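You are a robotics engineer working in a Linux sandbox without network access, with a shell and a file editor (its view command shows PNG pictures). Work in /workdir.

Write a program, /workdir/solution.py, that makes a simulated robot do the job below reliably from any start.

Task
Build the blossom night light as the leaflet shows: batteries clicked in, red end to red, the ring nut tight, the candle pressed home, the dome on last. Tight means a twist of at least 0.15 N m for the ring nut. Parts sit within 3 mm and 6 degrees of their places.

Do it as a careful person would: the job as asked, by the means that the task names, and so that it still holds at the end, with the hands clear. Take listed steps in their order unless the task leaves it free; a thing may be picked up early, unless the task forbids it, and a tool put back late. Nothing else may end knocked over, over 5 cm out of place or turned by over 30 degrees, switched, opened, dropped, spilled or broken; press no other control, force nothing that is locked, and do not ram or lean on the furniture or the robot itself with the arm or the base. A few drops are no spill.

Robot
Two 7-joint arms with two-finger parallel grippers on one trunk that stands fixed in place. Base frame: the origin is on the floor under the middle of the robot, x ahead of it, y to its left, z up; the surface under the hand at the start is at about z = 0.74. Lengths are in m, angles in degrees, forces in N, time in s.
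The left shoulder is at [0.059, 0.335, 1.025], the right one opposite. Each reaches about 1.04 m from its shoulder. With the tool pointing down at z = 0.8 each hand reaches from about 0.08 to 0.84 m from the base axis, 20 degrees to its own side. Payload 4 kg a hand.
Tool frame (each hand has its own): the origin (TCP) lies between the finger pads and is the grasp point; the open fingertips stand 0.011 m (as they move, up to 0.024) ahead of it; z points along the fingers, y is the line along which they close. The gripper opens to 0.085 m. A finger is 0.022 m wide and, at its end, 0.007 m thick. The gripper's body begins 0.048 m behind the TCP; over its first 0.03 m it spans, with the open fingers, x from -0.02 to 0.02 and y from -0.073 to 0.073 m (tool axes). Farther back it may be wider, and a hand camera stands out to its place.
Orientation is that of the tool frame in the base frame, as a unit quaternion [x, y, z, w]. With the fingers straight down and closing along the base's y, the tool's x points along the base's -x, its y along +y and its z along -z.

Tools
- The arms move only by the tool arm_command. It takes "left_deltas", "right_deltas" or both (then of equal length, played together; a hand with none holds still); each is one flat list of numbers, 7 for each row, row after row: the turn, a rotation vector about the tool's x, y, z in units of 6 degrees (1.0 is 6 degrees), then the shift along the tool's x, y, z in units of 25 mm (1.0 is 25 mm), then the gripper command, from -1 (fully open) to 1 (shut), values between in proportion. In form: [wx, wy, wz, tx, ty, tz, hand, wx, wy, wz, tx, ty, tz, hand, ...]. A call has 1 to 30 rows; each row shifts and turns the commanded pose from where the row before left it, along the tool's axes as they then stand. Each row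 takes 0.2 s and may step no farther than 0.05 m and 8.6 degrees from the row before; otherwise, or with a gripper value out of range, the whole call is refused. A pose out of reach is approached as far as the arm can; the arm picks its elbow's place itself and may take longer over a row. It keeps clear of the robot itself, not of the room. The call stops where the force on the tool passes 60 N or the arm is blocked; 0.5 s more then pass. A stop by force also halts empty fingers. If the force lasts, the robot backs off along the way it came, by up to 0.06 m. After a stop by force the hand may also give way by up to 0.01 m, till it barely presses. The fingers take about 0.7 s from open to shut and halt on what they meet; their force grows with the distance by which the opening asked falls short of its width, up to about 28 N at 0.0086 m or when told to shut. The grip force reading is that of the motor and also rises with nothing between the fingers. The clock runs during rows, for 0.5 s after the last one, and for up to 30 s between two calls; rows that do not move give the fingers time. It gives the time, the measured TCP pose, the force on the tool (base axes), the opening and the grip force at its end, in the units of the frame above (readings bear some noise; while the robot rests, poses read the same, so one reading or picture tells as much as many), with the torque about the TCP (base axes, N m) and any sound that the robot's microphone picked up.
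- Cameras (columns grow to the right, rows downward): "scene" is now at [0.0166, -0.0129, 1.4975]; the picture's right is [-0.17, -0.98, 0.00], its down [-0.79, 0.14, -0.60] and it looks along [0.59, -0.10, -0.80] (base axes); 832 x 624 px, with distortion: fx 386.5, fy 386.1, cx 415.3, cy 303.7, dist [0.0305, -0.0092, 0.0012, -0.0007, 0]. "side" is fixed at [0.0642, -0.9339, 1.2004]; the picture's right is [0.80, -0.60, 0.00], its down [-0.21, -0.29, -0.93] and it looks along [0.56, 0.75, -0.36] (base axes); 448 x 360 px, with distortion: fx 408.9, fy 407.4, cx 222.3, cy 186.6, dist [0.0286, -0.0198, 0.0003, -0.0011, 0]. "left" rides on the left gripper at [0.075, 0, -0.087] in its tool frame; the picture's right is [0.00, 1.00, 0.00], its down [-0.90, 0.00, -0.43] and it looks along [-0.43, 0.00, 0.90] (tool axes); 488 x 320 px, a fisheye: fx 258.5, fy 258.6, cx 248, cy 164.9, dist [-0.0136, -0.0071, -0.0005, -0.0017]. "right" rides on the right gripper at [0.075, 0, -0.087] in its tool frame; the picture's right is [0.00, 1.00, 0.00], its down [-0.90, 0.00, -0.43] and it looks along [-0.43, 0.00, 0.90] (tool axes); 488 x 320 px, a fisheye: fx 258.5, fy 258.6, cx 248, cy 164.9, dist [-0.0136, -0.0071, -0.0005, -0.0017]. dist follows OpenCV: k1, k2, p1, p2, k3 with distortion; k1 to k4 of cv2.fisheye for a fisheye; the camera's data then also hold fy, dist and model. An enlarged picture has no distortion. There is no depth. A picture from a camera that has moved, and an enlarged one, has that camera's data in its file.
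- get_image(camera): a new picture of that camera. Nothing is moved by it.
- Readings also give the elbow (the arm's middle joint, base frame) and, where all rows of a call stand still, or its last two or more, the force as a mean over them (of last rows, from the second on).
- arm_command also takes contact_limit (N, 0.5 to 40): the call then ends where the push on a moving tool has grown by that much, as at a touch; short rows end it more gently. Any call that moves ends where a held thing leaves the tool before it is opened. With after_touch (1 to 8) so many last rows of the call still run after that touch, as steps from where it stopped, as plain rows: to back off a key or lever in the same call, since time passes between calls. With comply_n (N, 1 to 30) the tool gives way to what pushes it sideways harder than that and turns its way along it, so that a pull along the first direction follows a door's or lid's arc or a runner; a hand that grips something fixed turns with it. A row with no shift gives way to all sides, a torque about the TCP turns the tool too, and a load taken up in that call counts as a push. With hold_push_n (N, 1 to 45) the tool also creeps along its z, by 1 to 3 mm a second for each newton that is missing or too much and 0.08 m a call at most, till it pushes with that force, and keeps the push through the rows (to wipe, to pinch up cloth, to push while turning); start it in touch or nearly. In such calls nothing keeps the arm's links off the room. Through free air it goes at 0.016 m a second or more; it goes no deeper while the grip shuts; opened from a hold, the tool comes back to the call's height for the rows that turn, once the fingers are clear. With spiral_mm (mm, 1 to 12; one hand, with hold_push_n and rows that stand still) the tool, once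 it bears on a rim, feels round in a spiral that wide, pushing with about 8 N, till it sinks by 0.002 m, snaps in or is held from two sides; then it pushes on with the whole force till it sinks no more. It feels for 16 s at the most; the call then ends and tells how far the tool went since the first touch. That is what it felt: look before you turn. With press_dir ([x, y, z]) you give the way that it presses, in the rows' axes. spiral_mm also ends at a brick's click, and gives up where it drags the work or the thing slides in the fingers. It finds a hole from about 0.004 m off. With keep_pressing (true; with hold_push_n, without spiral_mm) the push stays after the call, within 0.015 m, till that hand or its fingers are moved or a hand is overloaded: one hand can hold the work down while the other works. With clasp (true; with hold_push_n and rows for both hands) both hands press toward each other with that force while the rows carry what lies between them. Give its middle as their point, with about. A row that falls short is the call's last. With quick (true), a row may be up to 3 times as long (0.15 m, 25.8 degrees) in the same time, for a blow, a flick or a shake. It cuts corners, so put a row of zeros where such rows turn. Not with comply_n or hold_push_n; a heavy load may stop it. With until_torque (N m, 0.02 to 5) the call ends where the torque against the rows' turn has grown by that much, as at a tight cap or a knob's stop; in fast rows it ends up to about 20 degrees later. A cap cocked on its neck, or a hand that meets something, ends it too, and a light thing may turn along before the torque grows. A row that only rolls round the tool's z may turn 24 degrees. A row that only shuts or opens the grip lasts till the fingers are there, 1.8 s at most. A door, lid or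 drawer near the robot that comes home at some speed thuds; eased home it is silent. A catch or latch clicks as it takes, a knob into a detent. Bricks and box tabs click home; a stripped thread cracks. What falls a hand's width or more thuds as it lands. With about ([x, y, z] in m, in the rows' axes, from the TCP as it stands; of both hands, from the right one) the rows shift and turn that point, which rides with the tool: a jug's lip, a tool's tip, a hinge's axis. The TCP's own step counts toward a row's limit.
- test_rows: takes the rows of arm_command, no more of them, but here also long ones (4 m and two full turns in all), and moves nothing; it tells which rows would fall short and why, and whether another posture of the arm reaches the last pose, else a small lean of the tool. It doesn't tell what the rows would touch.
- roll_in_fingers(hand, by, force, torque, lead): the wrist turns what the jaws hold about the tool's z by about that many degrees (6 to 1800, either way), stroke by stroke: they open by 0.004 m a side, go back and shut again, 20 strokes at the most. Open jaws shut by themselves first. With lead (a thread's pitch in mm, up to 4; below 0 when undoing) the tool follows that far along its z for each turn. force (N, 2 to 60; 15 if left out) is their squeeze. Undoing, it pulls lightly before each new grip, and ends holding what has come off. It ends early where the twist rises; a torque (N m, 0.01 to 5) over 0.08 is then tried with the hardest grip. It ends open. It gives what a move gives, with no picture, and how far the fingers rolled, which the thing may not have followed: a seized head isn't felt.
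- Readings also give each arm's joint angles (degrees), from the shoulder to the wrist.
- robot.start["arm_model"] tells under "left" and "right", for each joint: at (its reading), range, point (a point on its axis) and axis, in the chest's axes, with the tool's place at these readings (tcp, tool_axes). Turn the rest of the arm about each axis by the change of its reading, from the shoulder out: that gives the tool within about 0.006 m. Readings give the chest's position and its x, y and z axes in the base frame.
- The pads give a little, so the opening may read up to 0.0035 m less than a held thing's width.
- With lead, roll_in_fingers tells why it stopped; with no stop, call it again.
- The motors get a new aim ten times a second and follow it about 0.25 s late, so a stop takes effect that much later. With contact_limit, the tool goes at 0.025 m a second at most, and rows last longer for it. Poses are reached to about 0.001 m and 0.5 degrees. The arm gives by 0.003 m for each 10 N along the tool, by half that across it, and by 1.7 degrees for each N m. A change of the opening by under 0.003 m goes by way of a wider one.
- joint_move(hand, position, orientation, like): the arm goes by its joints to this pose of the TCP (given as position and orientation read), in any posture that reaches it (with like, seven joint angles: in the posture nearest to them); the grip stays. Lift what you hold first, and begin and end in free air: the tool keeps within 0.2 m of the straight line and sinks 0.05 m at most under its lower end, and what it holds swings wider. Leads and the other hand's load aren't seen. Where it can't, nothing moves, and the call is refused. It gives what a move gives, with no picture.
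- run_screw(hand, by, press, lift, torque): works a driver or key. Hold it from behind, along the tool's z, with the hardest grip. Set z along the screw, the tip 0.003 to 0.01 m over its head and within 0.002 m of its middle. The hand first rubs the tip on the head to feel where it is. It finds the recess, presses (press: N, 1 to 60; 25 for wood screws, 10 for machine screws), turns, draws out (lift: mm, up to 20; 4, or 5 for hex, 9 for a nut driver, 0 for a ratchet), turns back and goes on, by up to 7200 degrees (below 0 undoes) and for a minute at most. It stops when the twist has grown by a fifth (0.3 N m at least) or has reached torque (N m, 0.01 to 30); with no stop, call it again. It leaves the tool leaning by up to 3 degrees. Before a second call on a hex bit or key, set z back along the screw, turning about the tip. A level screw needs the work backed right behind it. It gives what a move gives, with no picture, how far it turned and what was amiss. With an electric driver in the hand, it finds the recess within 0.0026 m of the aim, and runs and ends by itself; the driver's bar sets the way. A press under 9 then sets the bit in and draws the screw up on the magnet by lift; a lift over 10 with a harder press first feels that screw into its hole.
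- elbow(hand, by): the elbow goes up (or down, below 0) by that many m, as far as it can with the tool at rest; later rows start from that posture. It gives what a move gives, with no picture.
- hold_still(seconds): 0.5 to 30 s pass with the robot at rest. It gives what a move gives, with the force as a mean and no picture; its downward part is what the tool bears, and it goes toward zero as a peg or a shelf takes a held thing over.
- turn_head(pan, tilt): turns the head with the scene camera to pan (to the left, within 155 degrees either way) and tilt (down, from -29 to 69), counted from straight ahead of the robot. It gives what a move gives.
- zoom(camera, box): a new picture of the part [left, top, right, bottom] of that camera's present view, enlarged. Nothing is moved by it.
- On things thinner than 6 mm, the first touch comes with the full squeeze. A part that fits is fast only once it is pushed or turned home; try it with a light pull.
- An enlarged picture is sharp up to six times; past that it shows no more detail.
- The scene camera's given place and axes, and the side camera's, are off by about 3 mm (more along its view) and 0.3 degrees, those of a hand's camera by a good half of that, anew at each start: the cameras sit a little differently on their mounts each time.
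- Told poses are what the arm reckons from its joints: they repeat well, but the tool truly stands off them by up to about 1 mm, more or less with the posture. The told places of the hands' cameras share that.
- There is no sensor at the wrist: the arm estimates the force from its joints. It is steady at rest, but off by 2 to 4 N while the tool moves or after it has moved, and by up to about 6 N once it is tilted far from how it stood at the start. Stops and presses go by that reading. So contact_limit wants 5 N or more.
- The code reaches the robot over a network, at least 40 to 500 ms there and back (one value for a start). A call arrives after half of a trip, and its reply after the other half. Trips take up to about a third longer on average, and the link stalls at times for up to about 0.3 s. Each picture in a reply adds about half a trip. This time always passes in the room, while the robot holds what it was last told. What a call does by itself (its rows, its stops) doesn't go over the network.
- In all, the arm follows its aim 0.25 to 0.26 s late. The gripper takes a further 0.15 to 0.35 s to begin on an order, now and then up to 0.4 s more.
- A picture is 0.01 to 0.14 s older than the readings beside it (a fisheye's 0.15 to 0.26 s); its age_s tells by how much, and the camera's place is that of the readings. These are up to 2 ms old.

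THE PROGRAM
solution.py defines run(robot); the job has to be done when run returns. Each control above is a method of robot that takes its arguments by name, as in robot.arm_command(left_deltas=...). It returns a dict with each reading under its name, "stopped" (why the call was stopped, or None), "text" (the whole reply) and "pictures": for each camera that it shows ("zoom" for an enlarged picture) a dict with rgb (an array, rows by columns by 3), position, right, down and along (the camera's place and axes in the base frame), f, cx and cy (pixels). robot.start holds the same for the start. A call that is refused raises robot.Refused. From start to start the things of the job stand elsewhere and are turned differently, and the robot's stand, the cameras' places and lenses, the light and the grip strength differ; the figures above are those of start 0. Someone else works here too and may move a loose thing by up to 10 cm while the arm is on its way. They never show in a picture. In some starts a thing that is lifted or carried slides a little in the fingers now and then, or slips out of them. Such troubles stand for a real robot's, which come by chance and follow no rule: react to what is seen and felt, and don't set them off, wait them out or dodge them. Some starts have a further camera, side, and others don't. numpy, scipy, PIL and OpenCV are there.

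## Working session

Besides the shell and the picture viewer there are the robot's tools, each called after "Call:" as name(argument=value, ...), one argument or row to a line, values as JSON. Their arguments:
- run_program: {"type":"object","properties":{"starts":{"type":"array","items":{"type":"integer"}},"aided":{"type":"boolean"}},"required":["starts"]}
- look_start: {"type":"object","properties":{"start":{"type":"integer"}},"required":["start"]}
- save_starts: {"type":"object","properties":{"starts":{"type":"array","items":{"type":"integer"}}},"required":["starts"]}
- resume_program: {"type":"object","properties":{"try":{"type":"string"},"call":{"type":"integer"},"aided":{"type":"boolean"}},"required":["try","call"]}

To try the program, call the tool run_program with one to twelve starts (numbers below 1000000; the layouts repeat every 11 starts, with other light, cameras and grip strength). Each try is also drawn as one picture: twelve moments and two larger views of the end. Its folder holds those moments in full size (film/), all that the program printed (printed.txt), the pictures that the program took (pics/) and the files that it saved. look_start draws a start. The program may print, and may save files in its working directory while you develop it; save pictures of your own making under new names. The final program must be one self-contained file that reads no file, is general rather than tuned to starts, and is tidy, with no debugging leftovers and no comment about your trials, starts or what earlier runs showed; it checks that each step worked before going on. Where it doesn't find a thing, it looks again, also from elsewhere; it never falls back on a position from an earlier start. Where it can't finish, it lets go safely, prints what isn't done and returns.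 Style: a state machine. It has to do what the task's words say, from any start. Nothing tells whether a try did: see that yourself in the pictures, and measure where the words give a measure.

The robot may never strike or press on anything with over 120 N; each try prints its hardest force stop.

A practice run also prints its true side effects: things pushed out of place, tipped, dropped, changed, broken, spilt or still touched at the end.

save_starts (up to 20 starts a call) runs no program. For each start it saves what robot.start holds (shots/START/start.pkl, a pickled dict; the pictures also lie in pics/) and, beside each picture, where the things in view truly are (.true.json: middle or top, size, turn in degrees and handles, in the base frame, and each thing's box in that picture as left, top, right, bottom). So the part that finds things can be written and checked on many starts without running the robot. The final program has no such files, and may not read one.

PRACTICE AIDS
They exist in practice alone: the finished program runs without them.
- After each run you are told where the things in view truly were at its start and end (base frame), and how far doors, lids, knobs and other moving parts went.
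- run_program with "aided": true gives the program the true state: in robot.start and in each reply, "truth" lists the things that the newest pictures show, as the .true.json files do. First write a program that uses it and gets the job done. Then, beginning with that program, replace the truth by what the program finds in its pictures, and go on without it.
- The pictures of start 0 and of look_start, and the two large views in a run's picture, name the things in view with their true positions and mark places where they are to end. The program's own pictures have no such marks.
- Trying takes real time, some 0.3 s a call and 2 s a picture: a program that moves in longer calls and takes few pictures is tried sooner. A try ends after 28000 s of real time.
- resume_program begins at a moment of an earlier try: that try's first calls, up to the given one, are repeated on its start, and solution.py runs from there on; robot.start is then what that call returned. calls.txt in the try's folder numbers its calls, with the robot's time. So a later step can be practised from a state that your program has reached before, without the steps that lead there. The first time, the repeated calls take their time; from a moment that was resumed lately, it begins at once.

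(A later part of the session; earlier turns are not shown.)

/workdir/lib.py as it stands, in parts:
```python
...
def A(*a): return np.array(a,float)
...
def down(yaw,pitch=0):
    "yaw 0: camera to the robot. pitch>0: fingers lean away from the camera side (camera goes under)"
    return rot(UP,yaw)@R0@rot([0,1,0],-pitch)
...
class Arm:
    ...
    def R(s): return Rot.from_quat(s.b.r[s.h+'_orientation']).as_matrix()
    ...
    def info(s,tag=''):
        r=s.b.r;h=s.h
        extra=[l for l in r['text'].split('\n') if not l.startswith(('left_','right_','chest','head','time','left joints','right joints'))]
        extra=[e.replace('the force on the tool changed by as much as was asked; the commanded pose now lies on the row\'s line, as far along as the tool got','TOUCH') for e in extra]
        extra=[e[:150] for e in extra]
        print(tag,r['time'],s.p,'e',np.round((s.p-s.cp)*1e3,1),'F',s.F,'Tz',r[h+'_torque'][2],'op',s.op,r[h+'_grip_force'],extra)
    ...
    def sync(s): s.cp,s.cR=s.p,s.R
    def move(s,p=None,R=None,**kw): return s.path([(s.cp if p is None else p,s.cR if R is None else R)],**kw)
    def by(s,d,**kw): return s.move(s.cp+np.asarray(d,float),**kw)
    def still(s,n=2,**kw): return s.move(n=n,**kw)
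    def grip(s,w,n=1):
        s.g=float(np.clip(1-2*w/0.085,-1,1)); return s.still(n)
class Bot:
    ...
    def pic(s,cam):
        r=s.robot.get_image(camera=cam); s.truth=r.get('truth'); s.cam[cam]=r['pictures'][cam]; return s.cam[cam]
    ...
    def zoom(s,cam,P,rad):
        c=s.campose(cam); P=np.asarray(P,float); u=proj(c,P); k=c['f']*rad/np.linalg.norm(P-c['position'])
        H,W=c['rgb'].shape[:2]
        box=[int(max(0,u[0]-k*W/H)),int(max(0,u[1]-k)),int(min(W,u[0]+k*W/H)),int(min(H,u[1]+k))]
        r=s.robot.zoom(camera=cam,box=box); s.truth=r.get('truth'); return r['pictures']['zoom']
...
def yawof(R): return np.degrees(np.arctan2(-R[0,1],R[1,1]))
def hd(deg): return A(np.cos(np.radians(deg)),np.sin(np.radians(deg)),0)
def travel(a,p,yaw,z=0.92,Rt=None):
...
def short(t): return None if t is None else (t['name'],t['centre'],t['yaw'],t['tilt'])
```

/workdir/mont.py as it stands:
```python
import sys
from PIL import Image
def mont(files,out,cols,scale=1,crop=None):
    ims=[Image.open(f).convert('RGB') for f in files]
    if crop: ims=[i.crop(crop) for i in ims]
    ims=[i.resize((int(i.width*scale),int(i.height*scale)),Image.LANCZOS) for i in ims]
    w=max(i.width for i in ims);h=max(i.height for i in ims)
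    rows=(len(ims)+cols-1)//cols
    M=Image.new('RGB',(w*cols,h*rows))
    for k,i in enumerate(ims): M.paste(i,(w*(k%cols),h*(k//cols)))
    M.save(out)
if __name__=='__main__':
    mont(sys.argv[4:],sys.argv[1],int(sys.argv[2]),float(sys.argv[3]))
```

Call:
resume_program(
  try="runs/009_start2",
  call=42,
  aided=true,
)

```text
start 2: the program ran to its end; ended at 168 s after 17 calls; force stops 0; side effects: none; picture: runs/012_start2/film.png
truly, at the start (base frame, m): lamp base middle [0.575, -0.2, 0.772], turned -90.0 degrees; deck middle [0.54, -0.413, 0.751], turned -85.0 degrees; leaf pick middle [0.814, 0.156, 0.762], turned 165.0 degrees; blossom pick middle [0.597, 0.237, 0.766], turned -19.0 degrees; leaf pick middle [0.718, -0.047, 0.762], turned -176.0 degrees; blossom pick middle [0.473, 0.249, 0.766], turned -137.0 degrees; leaf pick middle [0.421, -0.1, 0.762], turned 155.0 degrees; blossom pick middle [0.326, -0.117, 0.766], turned 74.0 degrees; leaf pick middle [0.736, 0.241, 0.762], turned -8.0 degrees; blossom pick middle [0.564, 0.039, 0.753], turned -167.0 degrees; dome middle [0.72, -0.508, 0.817], turned -80.0 degrees; battery middle [0.42, 0.111, 0.747], turned -24.0 degrees; battery middle [0.425, -0.213, 0.747], turned 38.0 degrees; ring nut middle [0.406, 0.065, 0.745], turned -174.0 degrees; electric candle middle [0.515, 0.135, 0.791], turned 90.0 degrees; cell rest middle [0.515, 0.045, 0.75], turned -90.0 degrees
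truly, at the end (base frame, m): lamp base middle [0.575, -0.2, 0.772], turned -95.0 degrees; deck middle [0.576, -0.2, 0.781], turned -94.0 degrees; leaf pick middle [0.814, 0.156, 0.762], turned 165.0 degrees; blossom pick middle [0.597, 0.237, 0.766], turned -19.0 degrees; leaf pick middle [0.718, -0.047, 0.762], turned -176.0 degrees; blossom pick middle [0.473, 0.249, 0.766], turned -137.0 degrees; leaf pick middle [0.421, -0.1, 0.762], turned 155.0 degrees; blossom pick middle [0.326, -0.117, 0.766], turned 74.0 degrees; leaf pick middle [0.736, 0.241, 0.762], turned -8.0 degrees; blossom pick middle [0.564, 0.039, 0.753], turned -167.0 degrees; dome middle [0.72, -0.508, 0.817], turned -80.0 degrees; ring nut middle [0.575, -0.2, 0.798], turned 153.0 degrees; electric candle middle [0.515, 0.135, 0.791], turned 90.0 degrees; pick rack middle [0.65, 0.045, 0.749], turned -90.0 degrees; cell rest middle [0.515, 0.045, 0.75], turned -90.0 degrees; night light leaflet middle [0.859, -0.181, 0.873], turned -91.0 degrees
[37.8, 48.6, 41.8, 87.7, -36.1, 57.5, -166.5] -0.5736376501934358
back tool -60.3 nut 14.0 0.799 base -91.0 148.6 [ 0.5746 -0.2008  0.8201] e [0. 0. 0.] F [ 0.6 -2.2 -1.8] Tz 0.16 op 0.0472 0.0 []
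[-16.9, 60.3, -62.5, 85.5, 56.0, 68.5, 65.0]
grip tool -60.3 nut 14.0 0.799 base -91.0 150.3 [ 0.5743 -0.2007  0.8202] e [-0.3  0.1  0.1] F [-0.3 -2.1 -1.5] Tz 0.12 op 0.0308 24.0 []
fast tool -150.3 nut -76.0 0.798 base -91.0 152.6 [ 0.5743 -0.2004  0.8194] e [0. 0. 0.] F [-2.8 -2.3  1.9] Tz 0.24 op 0.0308 23.7 ['stopped in row 6 (right hand): the torque grew by the amount asked; the commanded pose is now the measured one']
step tool -161.5 nut -87.0 0.798 base -91.0 153.6 [ 0.5744 -0.2004  0.8194] e [0. 0. 0.] F [-2.5 -0.8  0.8] Tz 0.19 op 0.0308 23.6 []
step tool -172.5 nut -98.0 0.798 base -91.0 154.6 [ 0.5746 -0.2007  0.8193] e [0. 0. 0.] F [-1.3 -2.1 -0.1] Tz 0.21 op 0.0308 23.6 []
step tool 176.6 nut -109.0 0.798 base -91.0 155.6 [ 0.5746 -0.2007  0.8193] e [0. 0. 0.] F [ 0.5 -0.5 -0.5] Tz 0.18 op 0.0308 23.4 []
step tool 165.8 nut -119.0 0.798 base -91.0 156.6 [ 0.5746 -0.2007  0.8193] e [0. 0. 0.] F [ 1.8 -2.8 -1.4] Tz 0.25 op 0.0308 23.2 []
step tool 154.5 nut -131.0 0.798 base -91.0 157.6 [ 0.5745 -0.2008  0.8192] e [0. 0. 0.] F [ 1.5 -1.6 -0.4] Tz 0.21 op 0.0308 23.9 []
step tool 143.6 nut -142.0 0.798 base -91.0 158.6 [ 0.5745 -0.2008  0.8192] e [0. 0. 0.] F [ 0.5 -0.3 -0.1] Tz 0.18 op 0.0308 23.5 []
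step tool 132.7 nut -153.0 0.798 base -91.0 159.6 [ 0.5745 -0.2008  0.8191] e [0. 0. 0.] F [ 1.4 -1.2  0.5] Tz 0.11 op 0.0308 23.3 []
step tool 121.6 nut -164.0 0.798 base -91.0 160.6 [ 0.5745 -0.2009  0.8191] e [0. 0. 0.] F [-1.4 -1.   1.5] Tz 0.24 op 0.0308 23.2 []
step tool 110.4 nut -175.0 0.798 base -91.0 161.6 [ 0.5745 -0.2009  0.8191] e [0. 0. 0.] F [-1.7 -0.2  0.6] Tz 0.25 op 0.0308 24.1 []
step tool 99.7 nut 174.0 0.798 base -91.0 162.6 [ 0.5747 -0.201   0.819 ] e [0. 0. 0.] F [-2.8  0.1  0.4] Tz 0.36 op 0.0308 23.7 []
step tool 88.5 nut 163.0 0.798 base -91.0 164.3 [ 0.5749 -0.201   0.8191] e [0. 0. 0.] F [-1.3 -1.  -0.1] Tz 0.26 op 0.0308 23.9 []
step tool 77.7 nut 153.0 0.798 base -95.0 166.0 [ 0.5752 -0.2003  0.819 ] e [0. 0. 0.] F [ 0.7 -1.  -0.6] Tz 0.19 op 0.0308 23.1 []
open tool 77.7 nut 153.0 0.798 base -95.0 168.2 [ 0.575  -0.2004  0.8188] e [-0.2 -0.1 -0.2] F [-0.6 -0.9  0.2] Tz 0.18 op 0.0472 0.0 []
```

```bash
cd /workdir; d=$(ls -d runs/* | tail -1); echo $d; cat $d/printed.txt | cut -c1-220 | head -5; tail -20 $d/calls.txt | tr '\n' ';'
```

```text
runs/012_start2
[37.8, 48.6, 41.8, 87.7, -36.1, 57.5, -166.5] -0.5736376501934358
back tool -60.3 nut 14.0 0.799 base -91.0 148.6 [ 0.5746 -0.2008  0.8201] e [0. 0. 0.] F [ 0.6 -2.2 -1.8] Tz 0.16 op 0.0472 0.0 []
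[-16.9, 60.3, -62.5, 85.5, 56.0, 68.5, 65.0]
grip tool -60.3 nut 14.0 0.799 base -91.0 150.3 [ 0.5743 -0.2007  0.8202] e [-0.3  0.1  0.1] F [-0.3 -2.1 -1.5] Tz 0.12 op 0.0308 24.0 []
fast tool -150.3 nut -76.0 0.798 base -91.0 152.6 [ 0.5743 -0.2004  0.8194] e [0. 0. 0.] F [-2.8 -2.3  1.9] Tz 0.24 op 0.0308 23.7 ['stopped in row 6 (right hand): the torque grew by the amount asked; the commanded pose 
40 87.3 s arm_command;41 92.7 s arm_command;42 143.4 s roll_in_fingers;43 143.5 s get_image;44 148.6 s arm_command;45 150.3 s arm_command;46 152.6 s arm_command;47 153.6 s arm_command;48 154.6 s arm_command;49 155.6 s arm_command;50 156.6 s arm_command;51 157.6 s arm_command;52 158.6 s arm_command;53 159.6 s arm_command;54 160.6 s arm_command;55 161.6 s arm_command;56 162.6 s arm_command;57 164.3 s arm_command;58 166.0 s arm_command;59 168.2 s arm_command;
```

```bash
cd /workdir
cat > e6.py <<'E'
def run(robot):
    b=Bot(robot);L,R=b.L,b.R
    R.g=1
    b.pic('scene'); T0=b.truth
    b.pic('right'); t=b.T('lamp base'); B=A(*t['centre'][:2],0)
    def T(n,near=None): b.truth=T0; return b.T(n,near)
    def rep(tag):
        T={t['name']:t for t in b.r.get('truth',[])}; R.info(tag+' tool %.1f nut %s %s base %s'%(yawof(R.R),T['ring nut']['yaw'],T['ring nut']['centre'][2],T['lamp base']['yaw']))
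    def roll(d,n=None,**kw):
        n=n or int(np.ceil(abs(d)/22)); b.r=robot.arm_command(right_deltas=[0,0,d/n/6,0,0,0,R.g]*n,**kw); R.sync()
    def getbase():
        b.pic('right'); t=b.T('deck'); print(short(t)); return A(*t['centre'][:2],0),t['yaw']
    roll(110); rep('free')
    roll(0,n=5,hold_push_n=20); rep('push')
    roll(130,n=22,hold_push_n=20,until_torque=0.3); rep('tight')
    for k in range(6):
        roll(5,n=2); rep('step')
    R.grip(0.047); R.sync(); R.by([0,0,0.07]); R.sync(); roll(-150); B,by=getbase()
    t=T('electric candle'); c=A(*t['centre']); R.g=1-2*0.045/0.085
    travel(R,[c[0],c[1],0.87],-90); R.move([c[0],c[1],0.814],step=0.015); R.grip(0); R.info('candle')
    R.by([0,0,0.03],step=0.01); R.info('lifted'); b.zoom('side',R.p-A(0,0,0.035),0.05)
    travel(R,[B[0],B[1],0.88],-90)
    R.move([B[0],B[1],0.845],step=0.004,contact_limit=6); R.info('touch')
    R.still(2,hold_push_n=15,spiral_mm=3); R.info('spiral'); b.pic('right'); print(short(b.T('electric candle')))
    R.sync(); R.by([0,0,0.004],n=3); R.info('pull'); R.by([0,0,-0.004],n=2)
    R.grip(0.04); R.by([0,0,0.07]); B,by=getbase(); print(short(b.T('electric candle')))
    for name,near,dyaw,ang,rad,h,off in (('leaf pick',[0.421,-0.1],18,-90,0.054,0.03,0),('leaf pick',[0.718,-0.047],100,180,0.054,0.03,0.002),('blossom pick',[0.326,-0.117],-120,-135,0.0505,0.045,0.0)):
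        t=T(name,near); c=A(*t['centre']); R.g=1-2*0.055/0.085
        travel(R,[c[0],c[1],0.83],t['yaw']+dyaw,z=0.95); R.move([c[0],c[1],0.74+h+0.0235],step=0.01); R.grip(0); R.info(name)
        R.by([0,0,0.02]); b.pic('right'); print(short(b.T(name,c)))
        H=B+hd(by+ang)*rad+A(off,0,0.78+h+0.0235)
        travel(R,H+A(0,0,0.006),by+ang+180,z=0.97); R.info('above'); b.zoom('right',R.p-A(0,0,0.04),0.04); print(H,short(b.T(name,H)))
        R.move(H-A(0,0,0.012),step=0.002,contact_limit=5); R.info('touch')
        R.still(2,hold_push_n=10,spiral_mm=3); R.info('spiral'); b.zoom('side',R.p-A(0,0,0.035),0.05); print(short(b.T(name,H)))
        R.sync(); R.by([0,0,0.004],n=3); R.info('pull'); R.by([0,0,-0.004],n=2)
        R.grip(R.op+0.006); R.by([0,0,0.08]); B,by=getbase(); print(short(b.T(name,H)))
    t=T('dome'); c=A(*t['centre']); R.g=1-2*0.05/0.085; yaw=-10; Rt=down(yaw,15)
    G=A(c[0],c[1],0.886)-Rt[:,2]*0.012
    travel(R,G+A(0,0,0.04),yaw,z=0.97,Rt=Rt); R.move(G,step=0.01); R.grip(0); R.info('dome')
    R.by([0,0,0.15]); R.info('lifted'); D=B-A(c[0],c[1],0); R.by(D,step=0.025); b.zoom('side',B+A(0,0,0.9),0.15); print(short(b.T('dome')))
    R.by([0,0,-0.10],step=0.015); R.by([0,0,-0.03],step=0.004,contact_limit=5); R.info('down'); R.grip(0.05); R.by([0,0,0.05]); b.zoom('side',B+A(0,0,0.82),0.12); print(short(b.T('dome')))
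E
cat lib.py e6.py > solution.py
```

```text
(no output)
```

Call:
resume_program(
  try="runs/012_start2",
  call=45,
  aided=true,
)

```text
start 2: the program ran to its end; ended at 323 s after 89 calls; force stops 0; side effects: none; picture: runs/013_start2/film.png
truly, at the start (base frame, m): lamp base middle [0.575, -0.2, 0.772], turned -90.0 degrees; deck middle [0.54, -0.413, 0.751], turned -85.0 degrees; leaf pick middle [0.814, 0.156, 0.762], turned 165.0 degrees; blossom pick middle [0.597, 0.237, 0.766], turned -19.0 degrees; leaf pick middle [0.718, -0.047, 0.762], turned -176.0 degrees; blossom pick middle [0.473, 0.249, 0.766], turned -137.0 degrees; leaf pick middle [0.421, -0.1, 0.762], turned 155.0 degrees; blossom pick middle [0.326, -0.117, 0.766], turned 74.0 degrees; leaf pick middle [0.736, 0.241, 0.762], turned -8.0 degrees; blossom pick middle [0.564, 0.039, 0.753], turned -167.0 degrees; dome middle [0.72, -0.508, 0.817], turned -80.0 degrees; battery middle [0.42, 0.111, 0.747], turned -24.0 degrees; battery middle [0.425, -0.213, 0.747], turned 38.0 degrees; ring nut middle [0.406, 0.065, 0.745], turned -174.0 degrees; electric candle middle [0.515, 0.135, 0.791], turned 90.0 degrees; cell rest middle [0.515, 0.045, 0.75], turned -90.0 degrees
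truly, at the end (base frame, m): lamp base middle [0.575, -0.2, 0.772], turned -91.0 degrees; deck middle [0.574, -0.199, 0.781], turned -88.0 degrees; leaf pick middle [0.814, 0.156, 0.762], turned 165.0 degrees; blossom pick middle [0.597, 0.237, 0.766], turned -19.0 degrees; leaf pick middle [0.618, -0.095, 0.763], turned -166.0 degrees; blossom pick middle [0.473, 0.249, 0.766], turned -137.0 degrees; leaf pick middle [0.52, -0.2, 0.792], turned -13.0 degrees; blossom pick middle [0.537, -0.165, 0.796], turned 73.0 degrees; leaf pick middle [0.736, 0.241, 0.762], turned -8.0 degrees; blossom pick middle [0.564, 0.039, 0.753], turned -167.0 degrees; dome middle [0.574, -0.199, 0.847], turned -80.0 degrees; ring nut middle [0.575, -0.2, 0.798], turned -131.0 degrees; electric candle middle [0.575, -0.2, 0.835], turned 91.0 degrees; night light leaflet middle [0.859, -0.181, 0.873], turned -91.0 degrees; pick rack middle [0.65, 0.045, 0.749], turned -90.0 degrees; cell rest middle [0.515, 0.045, 0.75], turned -90.0 degrees
ck', [0.521, -0.196, 0.792], -18.0, 0)
leaf pick 237.8 [ 0.7173 -0.0466  0.7942] e [-0.7  0.4  0.7] F [-0.5 -0.8  0. ] Tz 0.2 op 0.0288 23.9 []
('leaf pick', [0.718, -0.047, 0.781], -176.0, 1)
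above 240.1 [ 0.7151 -0.0472  0.901 ] e [0. 0. 0.] F [-0.7 -1.5 -1. ] Tz 0.23 op 0.0288 23.2 ['right hand out of reach, approached as far as the arm can: row 3 (row 3: joint 4 at its end (1 is at the shoulder); short by 0.03 m and 0.0 degrees)']
[ 0.5798 -0.1461  0.8335] ('leaf pick', [0.521, -0.196, 0.792], -18.0, 0)
touch 261.1 [ 0.5946 -0.1355  0.8344] e [-1.2 -1.1  3.5] F [ 0.4 -1.9  2.1] Tz 0.22 op 0.0288 23.7 ['stopped in row 28 (right hand): TOUCH']
spiral 278.0 [ 0.5946 -0.1347  0.8293] e [0. 0. 0.] F [-1.  -3.8  8.3] Tz 0.25 op 0.0276 24.1 ['the right tool went since the first touch: [0.0, 0.0006, -0.005]']
('leaf pick', [0.591, -0.138, 0.801], 179.0, 14)
pull 279.4 [ 0.5943 -0.1345  0.8294] e [-0.3  0.2 -3.9] F [ 1.6 -1.8  0.8] Tz 0.36 op 0.0276 23.5 []
('deck', [0.574, -0.2, 0.781], -91.0, 0)
('leaf pick', [0.618, -0.095, 0.763], -166.0, 144)
blossom pick 289.8 [ 0.3266 -0.1177  0.8067] e [ 0.6 -0.7 -1.8] F [ 0.7 -2.2 -1.1] Tz 0.28 op 0.0408 23.6 []
('blossom pick', [0.325, -0.117, 0.786], 73.0, 0)
above 294.1 [ 0.5391 -0.163   0.8552] e [0.2 0.7 0.7] F [-0.1 -1.1 -2.1] Tz 0.22 op 0.0404 23.5 []
[ 0.5389 -0.1637  0.8485] ('blossom pick', [0.538, -0.162, 0.814], 73.0, 0)
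touch 296.4 [ 0.539  -0.1631  0.8469] e [0.1 0.6 0. ] F [ 0.2 -2.2 -0.8] Tz 0.24 op 0.0404 23.7 ['stopped in row 8 (right hand): TOUCH']
spiral 300.5 [ 0.5368 -0.1659  0.8368] e [0. 0. 0.] F [ 1.3 -0.6 -0.1] Tz 0.37 op 0.0404 23.4 ['the right tool went since the first touch: [-0.0022, -0.0029, -0.0099]', 'stopped in row 2 (right hand): it sank and bears again, or is held from two sides; the commanded pose is now the measured one']
('blossom pick', [0.536, -0.165, 0.796], 73.0, 1)
pull 301.8 [ 0.5368 -0.1658  0.8405] e [ 0.   0.1 -0.3] F [ 1.  -0.4 -1.5] Tz 0.01 op 0.0404 23.6 []
('deck', [0.574, -0.199, 0.781], -88.0, 0)
('blossom pick', [0.537, -0.165, 0.796], 73.0, 0)
dome 311.4 [ 0.7168 -0.5073  0.8969] e [-0.1  0.2 -0.7] F [ 1.2 -1.4 -0.1] Tz 0.2 op 0.0268 23.9 []
lifted 312.8 [ 0.7173 -0.5067  1.0461] e [ 0.4  0.8 -1.5] F [ 0.4 -1.4 -3. ] Tz 0.39 op 0.0268 24.3 []
('dome', [0.574, -0.199, 0.968], -80.0, 0)
down 320.6 [ 0.5713 -0.1987  0.9272] e [ 0.4 -0.2  0. ] F [ 1.5 -0.2 -1.9] Tz 0.47 op 0.0268 23.7 ['stopped in row 8 (right hand): TOUCH']
('dome', [0.574, -0.199, 0.847], -80.0, 0)
```

```bash
cd /workdir; d=$(ls -d runs/* | tail -1); echo $d; cat $d/printed.txt | cut -c1-280 | head -42; python3 mont.py v/a.png 5 0.75 $(ls $d/pics/*zoom.png | tail -9)
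```

```text
runs/013_start2
free tool -170.7 nut -96.0 0.798 base -91.0 152.5 [ 0.5749 -0.2007  0.8196] e [0. 0. 0.] F [ 0.2 -3.2  0.9] Tz 0.2 op 0.0308 23.6 []
push tool -170.5 nut -96.0 0.798 base -91.0 154.1 [ 0.5761 -0.2004  0.8146] e [0. 0. 0.] F [-3.9 -3.6 16.7] Tz 0.22 op 0.0308 23.7 []
tight tool -176.9 nut -102.0 0.798 base -91.0 155.2 [ 0.5763 -0.2006  0.8146] e [0. 0. 0.] F [ 0.4 -2.1 -0.9] Tz 0.27 op 0.0308 24.0 ['stopped in row 3 (right hand): the torque grew by the amount asked; the commanded pose is now the measured one']
step tool 178.2 nut -107.0 0.798 base -91.0 156.2 [ 0.5763 -0.2008  0.8146] e [0. 0. 0.] F [ 0.1 -1.6  0. ] Tz 0.35 op 0.0308 23.2 []
step tool 173.2 nut -112.0 0.798 base -91.0 157.2 [ 0.5763 -0.2011  0.8144] e [0. 0. 0.] F [ 0.6 -3.3 -1. ] Tz 0.27 op 0.0308 23.7 []
step tool 167.9 nut -117.0 0.798 base -91.0 158.2 [ 0.5762 -0.2012  0.8144] e [0. 0. 0.] F [-0.6 -2.  -0.4] Tz 0.19 op 0.0308 23.6 []
step tool 163.2 nut -122.0 0.798 base -91.0 159.2 [ 0.5762 -0.2013  0.8144] e [0. 0. 0.] F [-0.1 -4.2  0.6] Tz 0.17 op 0.0308 23.8 []
step tool 158.1 nut -127.0 0.798 base -91.0 160.1 [ 0.5761 -0.2015  0.8144] e [0. 0. 0.] F [-0.3 -3.9  1.5] Tz 0.34 op 0.0308 23.7 []
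step tool 153.2 nut -132.0 0.798 base -91.0 161.1 [ 0.5759 -0.2011  0.8144] e [0. 0. 0.] F [ 0.2 -4.6  0.4] Tz 0.3 op 0.0308 23.5 []
('deck', [0.575, -0.2, 0.781], -90.0, 0)
candle 172.4 [0.5149 0.1361 0.8136] e [-0.1  1.1 -0.4] F [-0.5 -1.3 -0.6] Tz 0.35 op 0.0208 23.7 []
lifted 173.8 [0.5148 0.1365 0.8437] e [-0.2  1.5 -0.3] F [ 1.  -1.2 -2.1] Tz -0.01 op 0.0208 23.4 []
touch 179.2 [ 0.5756 -0.1995  0.8697] e [0.6 0.5 0. ] F [ 0.8 -1.2 -1.3] Tz 0.24 op 0.0208 23.8 ['stopped in row 5 (right hand): TOUCH']
spiral 182.9 [ 0.5751 -0.1986  0.8583] e [0. 0. 0.] F [ 0.7 -1.1 -0.3] Tz 0.22 op 0.0208 24.1 ['the right tool went since the first touch: [-0.0002, 0.0005, -0.0056]', 'heard: snap', 'stopped in row 2 (right hand): it sank and bears again, or is held from two sides; the commanded
('electric candle', [0.575, -0.2, 0.835], 91.0, 1)
pull 184.2 [ 0.5751 -0.1985  0.8603] e [ 0.   0.1 -2. ] F [ 0.6 -1.2 -6.2] Tz 0.09 op 0.0208 24.1 []
('deck', [0.575, -0.2, 0.781], -90.0, 0)
('electric candle', [0.575, -0.2, 0.835], 91.0, 1)
leaf pick 196.0 [ 0.4213 -0.0998  0.7939] e [0.3 0.2 0.4] F [ 0.3 -1.   0.1] Tz 0.29 op 0.0296 24.4 []
('leaf pick', [0.421, -0.1, 0.782], 155.0, 0)
above 204.5 [ 0.5203 -0.1999  0.8388] e [-0.7  0.1 -0.7] F [ 0.9 -0.4  0.1] Tz 0.23 op 0.0296 23.8 []
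[ 0.521  -0.2     0.8335] ('leaf pick', [0.52, -0.2, 0.807], -18.0, 0)
touch 207.2 [ 0.5209 -0.1993  0.824 ] e [-0.1  0.7  2.5] F [ 0.2 -0.5  4.2] Tz 0.26 op 0.0296 23.6 []
spiral 224.0 [ 0.5206 -0.1974  0.8231] e [0. 0. 0.] F [-2.1 -3.7  9.5] Tz 0.21 op 0.0296 23.6 ['the right tool went since the first touch: [-0.0004, 0.0021, -0.0009]']
('leaf pick', [0.521, -0.197, 0.792], -17.0, 0)
pull 225.4 [ 0.5208 -0.1973  0.8231] e [ 0.2  0.1 -4. ] F [-0.4 -3.5  1.1] Tz 0.28 op 0.0296 23.8 []
('deck', [0.575, -0.2, 0.781], -93.0, 0)
('leaf pick', [0.521, -0.196, 0.792], -18.0, 0)
leaf pick 237.8 [ 0.7173 -0.0466  0.7942] e [-0.7  0.4  0.7] F [-0.5 -0.8  0. ] Tz 0.2 op 0.0288 23.9 []
('leaf pick', [0.718, -0.047, 0.781], -176.0, 1)
above 240.1 [ 0.7151 -0.0472  0.901 ] e [0. 0. 0.] F [-0.7 -1.5 -1. ] Tz 0.23 op 0.0288 23.2 ['right hand out of reach, approached as far as the arm can: row 3 (row 3: joint 4 at its end (1 is at the shoulder); short by 0.03 m and 0.0 degrees)']
[ 0.5798 -0.1461  0.8335] ('leaf pick', [0.521, -0.196, 0.792], -18.0, 0)
touch 261.1 [ 0.5946 -0.1355  0.8344] e [-1.2 -1.1  3.5] F [ 0.4 -1.9  2.1] Tz 0.22 op 0.0288 23.7 ['stopped in row 28 (right hand): TOUCH']
spiral 278.0 [ 0.5946 -0.1347  0.8293] e [0. 0. 0.] F [-1.  -3.8  8.3] Tz 0.25 op 0.0276 24.1 ['the right tool went since the first touch: [0.0, 0.0006, -0.005]']
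('leaf pick', [0.591, -0.138, 0.801], 179.0, 14)
pull 279.4 [ 0.5943 -0.1345  0.8294] e [-0.3  0.2 -3.9] F [ 1.6 -1.8  0.8] Tz 0.36 op 0.0276 23.5 []
('deck', [0.574, -0.2, 0.781], -91.0, 0)
('leaf pick', [0.618, -0.095, 0.763], -166.0, 144)
blossom pick 289.8 [ 0.3266 -0.1177  0.8067] e [ 0.6 -0.7 -1.8] F [ 0.7 -2.2 -1.1] Tz 0.28 op 0.0408 23.6 []
('blossom pick', [0.325, -0.117, 0.786], 73.0, 0)
above 294.1 [ 0.5391 -0.163   0.8552] e [0.2 0.7 0.7] F [-0.1 -1.1 -2.1] Tz 0.22 op 0.0404 23.5 []
[ 0.5389 -0.1637  0.8485] ('blossom pick', [0.538, -0.162, 0.814], 73.0, 0)
```

View /workdir/v/a.png

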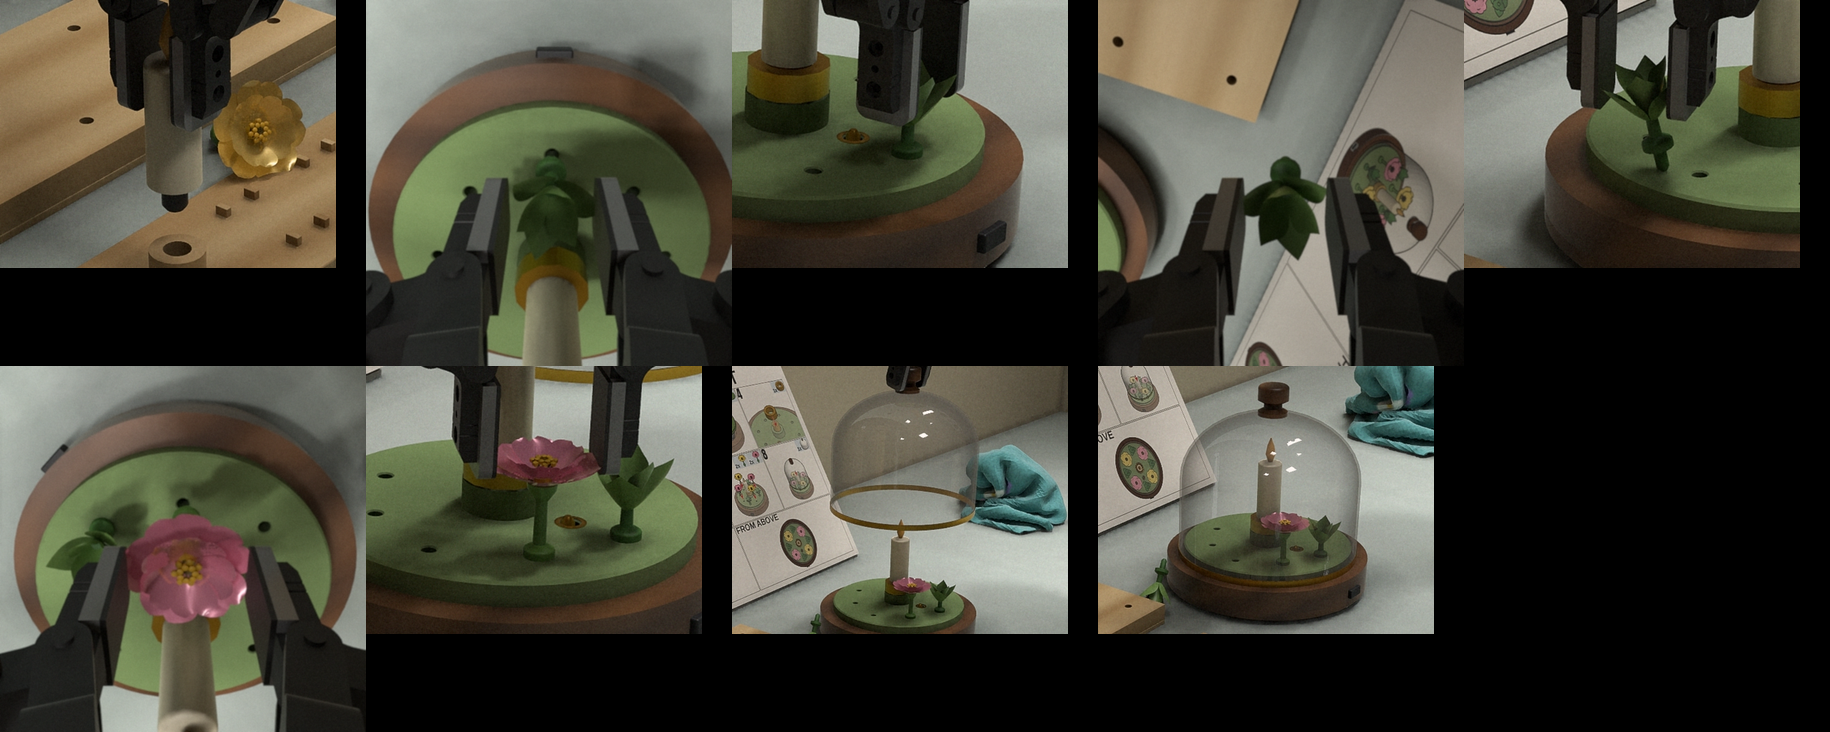

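```bash
cd /workdir && ls && cat lib.py
```

```text
dev.py
e1.py
e2.py
e3.py
e4.py
e5.py
e6.py
lib.py
mont.py
pics
runs
shots
solution.py
start0
v
import numpy as np, cv2, json, pickle
from scipy.spatial.transform import Rotation as Rot
np.set_printoptions(precision=4,suppress=True)
R0=np.diag([-1.,1,-1])
UP=np.array([0,0,1.])
CAMP=np.array([0.075,0,-0.087])
def A(*a): return np.array(a,float)
def unit(v): v=np.asarray(v,float); return v/np.linalg.norm(v)
def rot(axis,deg): return Rot.from_rotvec(unit(axis)*np.radians(deg)).as_matrix()
def down(yaw,pitch=0):
    "yaw 0: camera to the robot. pitch>0: fingers lean away from the camera side (camera goes under)"
    return rot(UP,yaw)@R0@rot([0,1,0],-pitch)
def proj(c,P):
    d=np.asarray(P,float)-c['position']; x,y,z=d@c['right'],d@c['down'],d@c['along']
    x,y=x/z,y/z
    m=c.get('model')
    if m=='fisheye':
        k=c['dist']; r=np.hypot(x,y)+1e-12; t=np.arctan(r); s=t*(1+k[0]*t**2+k[1]*t**4+k[2]*t**6+k[3]*t**8)/r; x,y=x*s,y*s
    elif m=='radial':
        k=c['dist']; r2=x*x+y*y; s=1+k[0]*r2+k[1]*r2*r2
        x,y=x*s+2*k[2]*x*y+k[3]*(r2+2*x*x),y*s+k[2]*(r2+2*y*y)+2*k[3]*x*y
    return np.stack([c['f']*x+c['cx'],c.get('fy',c['f'])*y+c['cy']],-1)
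class Arm:
    def __init__(s,bot,h): s.b=bot;s.h=h;s.g=-1;s.cp=s.p;s.cR=s.R
    @property
    def p(s): return np.array(s.b.r[s.h+'_position'])
    @property
    def R(s): return Rot.from_quat(s.b.r[s.h+'_orientation']).as_matrix()
    @property
    def F(s): return np.array(s.b.r[s.h+'_ft_force'])
    @property
    def op(s): return s.b.r[s.h+'_opening']
    def info(s,tag=''):
        r=s.b.r;h=s.h
        extra=[l for l in r['text'].split('\n') if not l.startswith(('left_','right_','chest','head','time','left joints','right joints'))]
        extra=[e.replace('the force on the tool changed by as much as was asked; the commanded pose now lies on the row\'s line, as far along as the tool got','TOUCH') for e in extra]
        extra=[e[:150] for e in extra]
        print(tag,r['time'],s.p,'e',np.round((s.p-s.cp)*1e3,1),'F',s.F,'Tz',r[h+'_torque'][2],'op',s.op,r[h+'_grip_force'],extra)
    def path(s,way,step=0.04,n=None,**kw):
        rows=[];poses=[(s.cp,s.cR)];p0,Ra=s.cp,s.cR
        for p1,R1 in way:
            p1=np.asarray(p1,float)
            rv=Rot.from_matrix(Ra.T@R1).as_rotvec()
            k=n or max(1,int(np.ceil(max(np.linalg.norm(p1-p0)/step,np.degrees(np.linalg.norm(rv))/8))))
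            R=Ra
            for i in range(k):
                rows.append(list(np.degrees(rv)/k/6)+list(R.T@(p1-p0)/k/0.025)+[s.g])
                R=R@Rot.from_rotvec(rv/k).as_matrix(); poses.append((p0+(p1-p0)*(i+1)/k,R))
            p0,Ra=p1,R1
        for i in range(0,len(rows),30):
            s.b.r=s.b.robot.arm_command(**{s.h+'_deltas':[float(v) for r in rows[i:i+30] for v in r]},**kw)
            s.cp,s.cR=poses[min(i+30,len(rows))]
            if s.b.r['stopped']:
                d=s.cp-poses[i][0]
                if np.linalg.norm(d)>1e-5: d=unit(d); s.cp=s.cp+d*((s.p-s.cp)@d)
                break
            if 'out of reach' in s.b.r['text']: s.sync()
        if 'hold_push_n' in kw: z=s.cR[:,2]; s.cp=s.cp+z*((s.p-s.cp)@z)
        if 'spiral_mm' in kw: s.cp=s.p
        return s.b.r
    def sync(s): s.cp,s.cR=s.p,s.R
    def move(s,p=None,R=None,**kw): return s.path([(s.cp if p is None else p,s.cR if R is None else R)],**kw)
    def by(s,d,**kw): return s.move(s.cp+np.asarray(d,float),**kw)
    def still(s,n=2,**kw): return s.move(n=n,**kw)
    def grip(s,w,n=1):
        s.g=float(np.clip(1-2*w/0.085,-1,1)); return s.still(n)
class Bot:
    def __init__(s,robot):
        s.robot=robot;s.r=robot.start;s.L=Arm(s,'left');s.R=Arm(s,'right');s.truth=robot.start.get('truth');s.cam={}
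        s.cam.update(robot.start.get('pictures',{}))
    def pic(s,cam):
        r=s.robot.get_image(camera=cam); s.truth=r.get('truth'); s.cam[cam]=r['pictures'][cam]; return s.cam[cam]
    def campose(s,cam):
        c=dict(s.cam[cam]) if cam in s.cam else s.pic(cam)
        if cam in('left','right'):
            a=s.L if cam=='left' else s.R; R=a.R
            c.update(position=a.p+R@CAMP,right=R@A(0,1,0),down=R@A(-.903,0,-.429),along=R@A(-.429,0,.903))
        return c
    def zoom(s,cam,P,rad):
        c=s.campose(cam); P=np.asarray(P,float); u=proj(c,P); k=c['f']*rad/np.linalg.norm(P-c['position'])
        H,W=c['rgb'].shape[:2]
        box=[int(max(0,u[0]-k*W/H)),int(max(0,u[1]-k)),int(min(W,u[0]+k*W/H)),int(min(H,u[1]+k))]
        r=s.robot.zoom(camera=cam,box=box); s.truth=r.get('truth'); return r['pictures']['zoom']
    def T(s,name,near=None):
        ts=[t for t in s.truth if t['name']==name]
        if near is not None: ts.sort(key=lambda t:np.linalg.norm(np.array(t['centre'])[:2]-np.asarray(near)[:2]))
        return ts[0] if ts else None
def view(P,yaw,pitch,dist):
    R=down(yaw,pitch); al=R@A(-.429,0,.903); return np.asarray(P,float)-al*dist-R@CAMP,R
def tip(w): return 0.0243-(0.0571-np.sqrt(0.0571**2-max(0,w/2-0.006)**2))
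def wrap(a,lo): return (a-lo)%360+lo
def yawof(R): return np.degrees(np.arctan2(-R[0,1],R[1,1]))
def hd(deg): return A(np.cos(np.radians(deg)),np.sin(np.radians(deg)),0)
def travel(a,p,yaw,z=0.92,Rt=None):
    lo=-330 if a.h=='right' else -30
    if np.linalg.norm(a.p-a.cp)>0.0015: a.sync()
    y0=wrap(yawof(a.cR),lo); y1=wrap(yaw,lo)
    p=np.asarray(p,float); P=a.cp; way=[]
    if P[2]<z-0.005: P=A(P[0],P[1],z); way.append((P,a.cR))
    top=A(p[0],p[1],max(z,p[2])); Rf=down(y1) if Rt is None else Rt
    way+=[((P+top)/2,down((y0+y1)/2)),(top,Rf)]
    if p[2]<z: way.append((p,Rf))
    a.path(way)
def short(t): return None if t is None else (t['name'],t['centre'],t['yaw'],t['tilt'])
```

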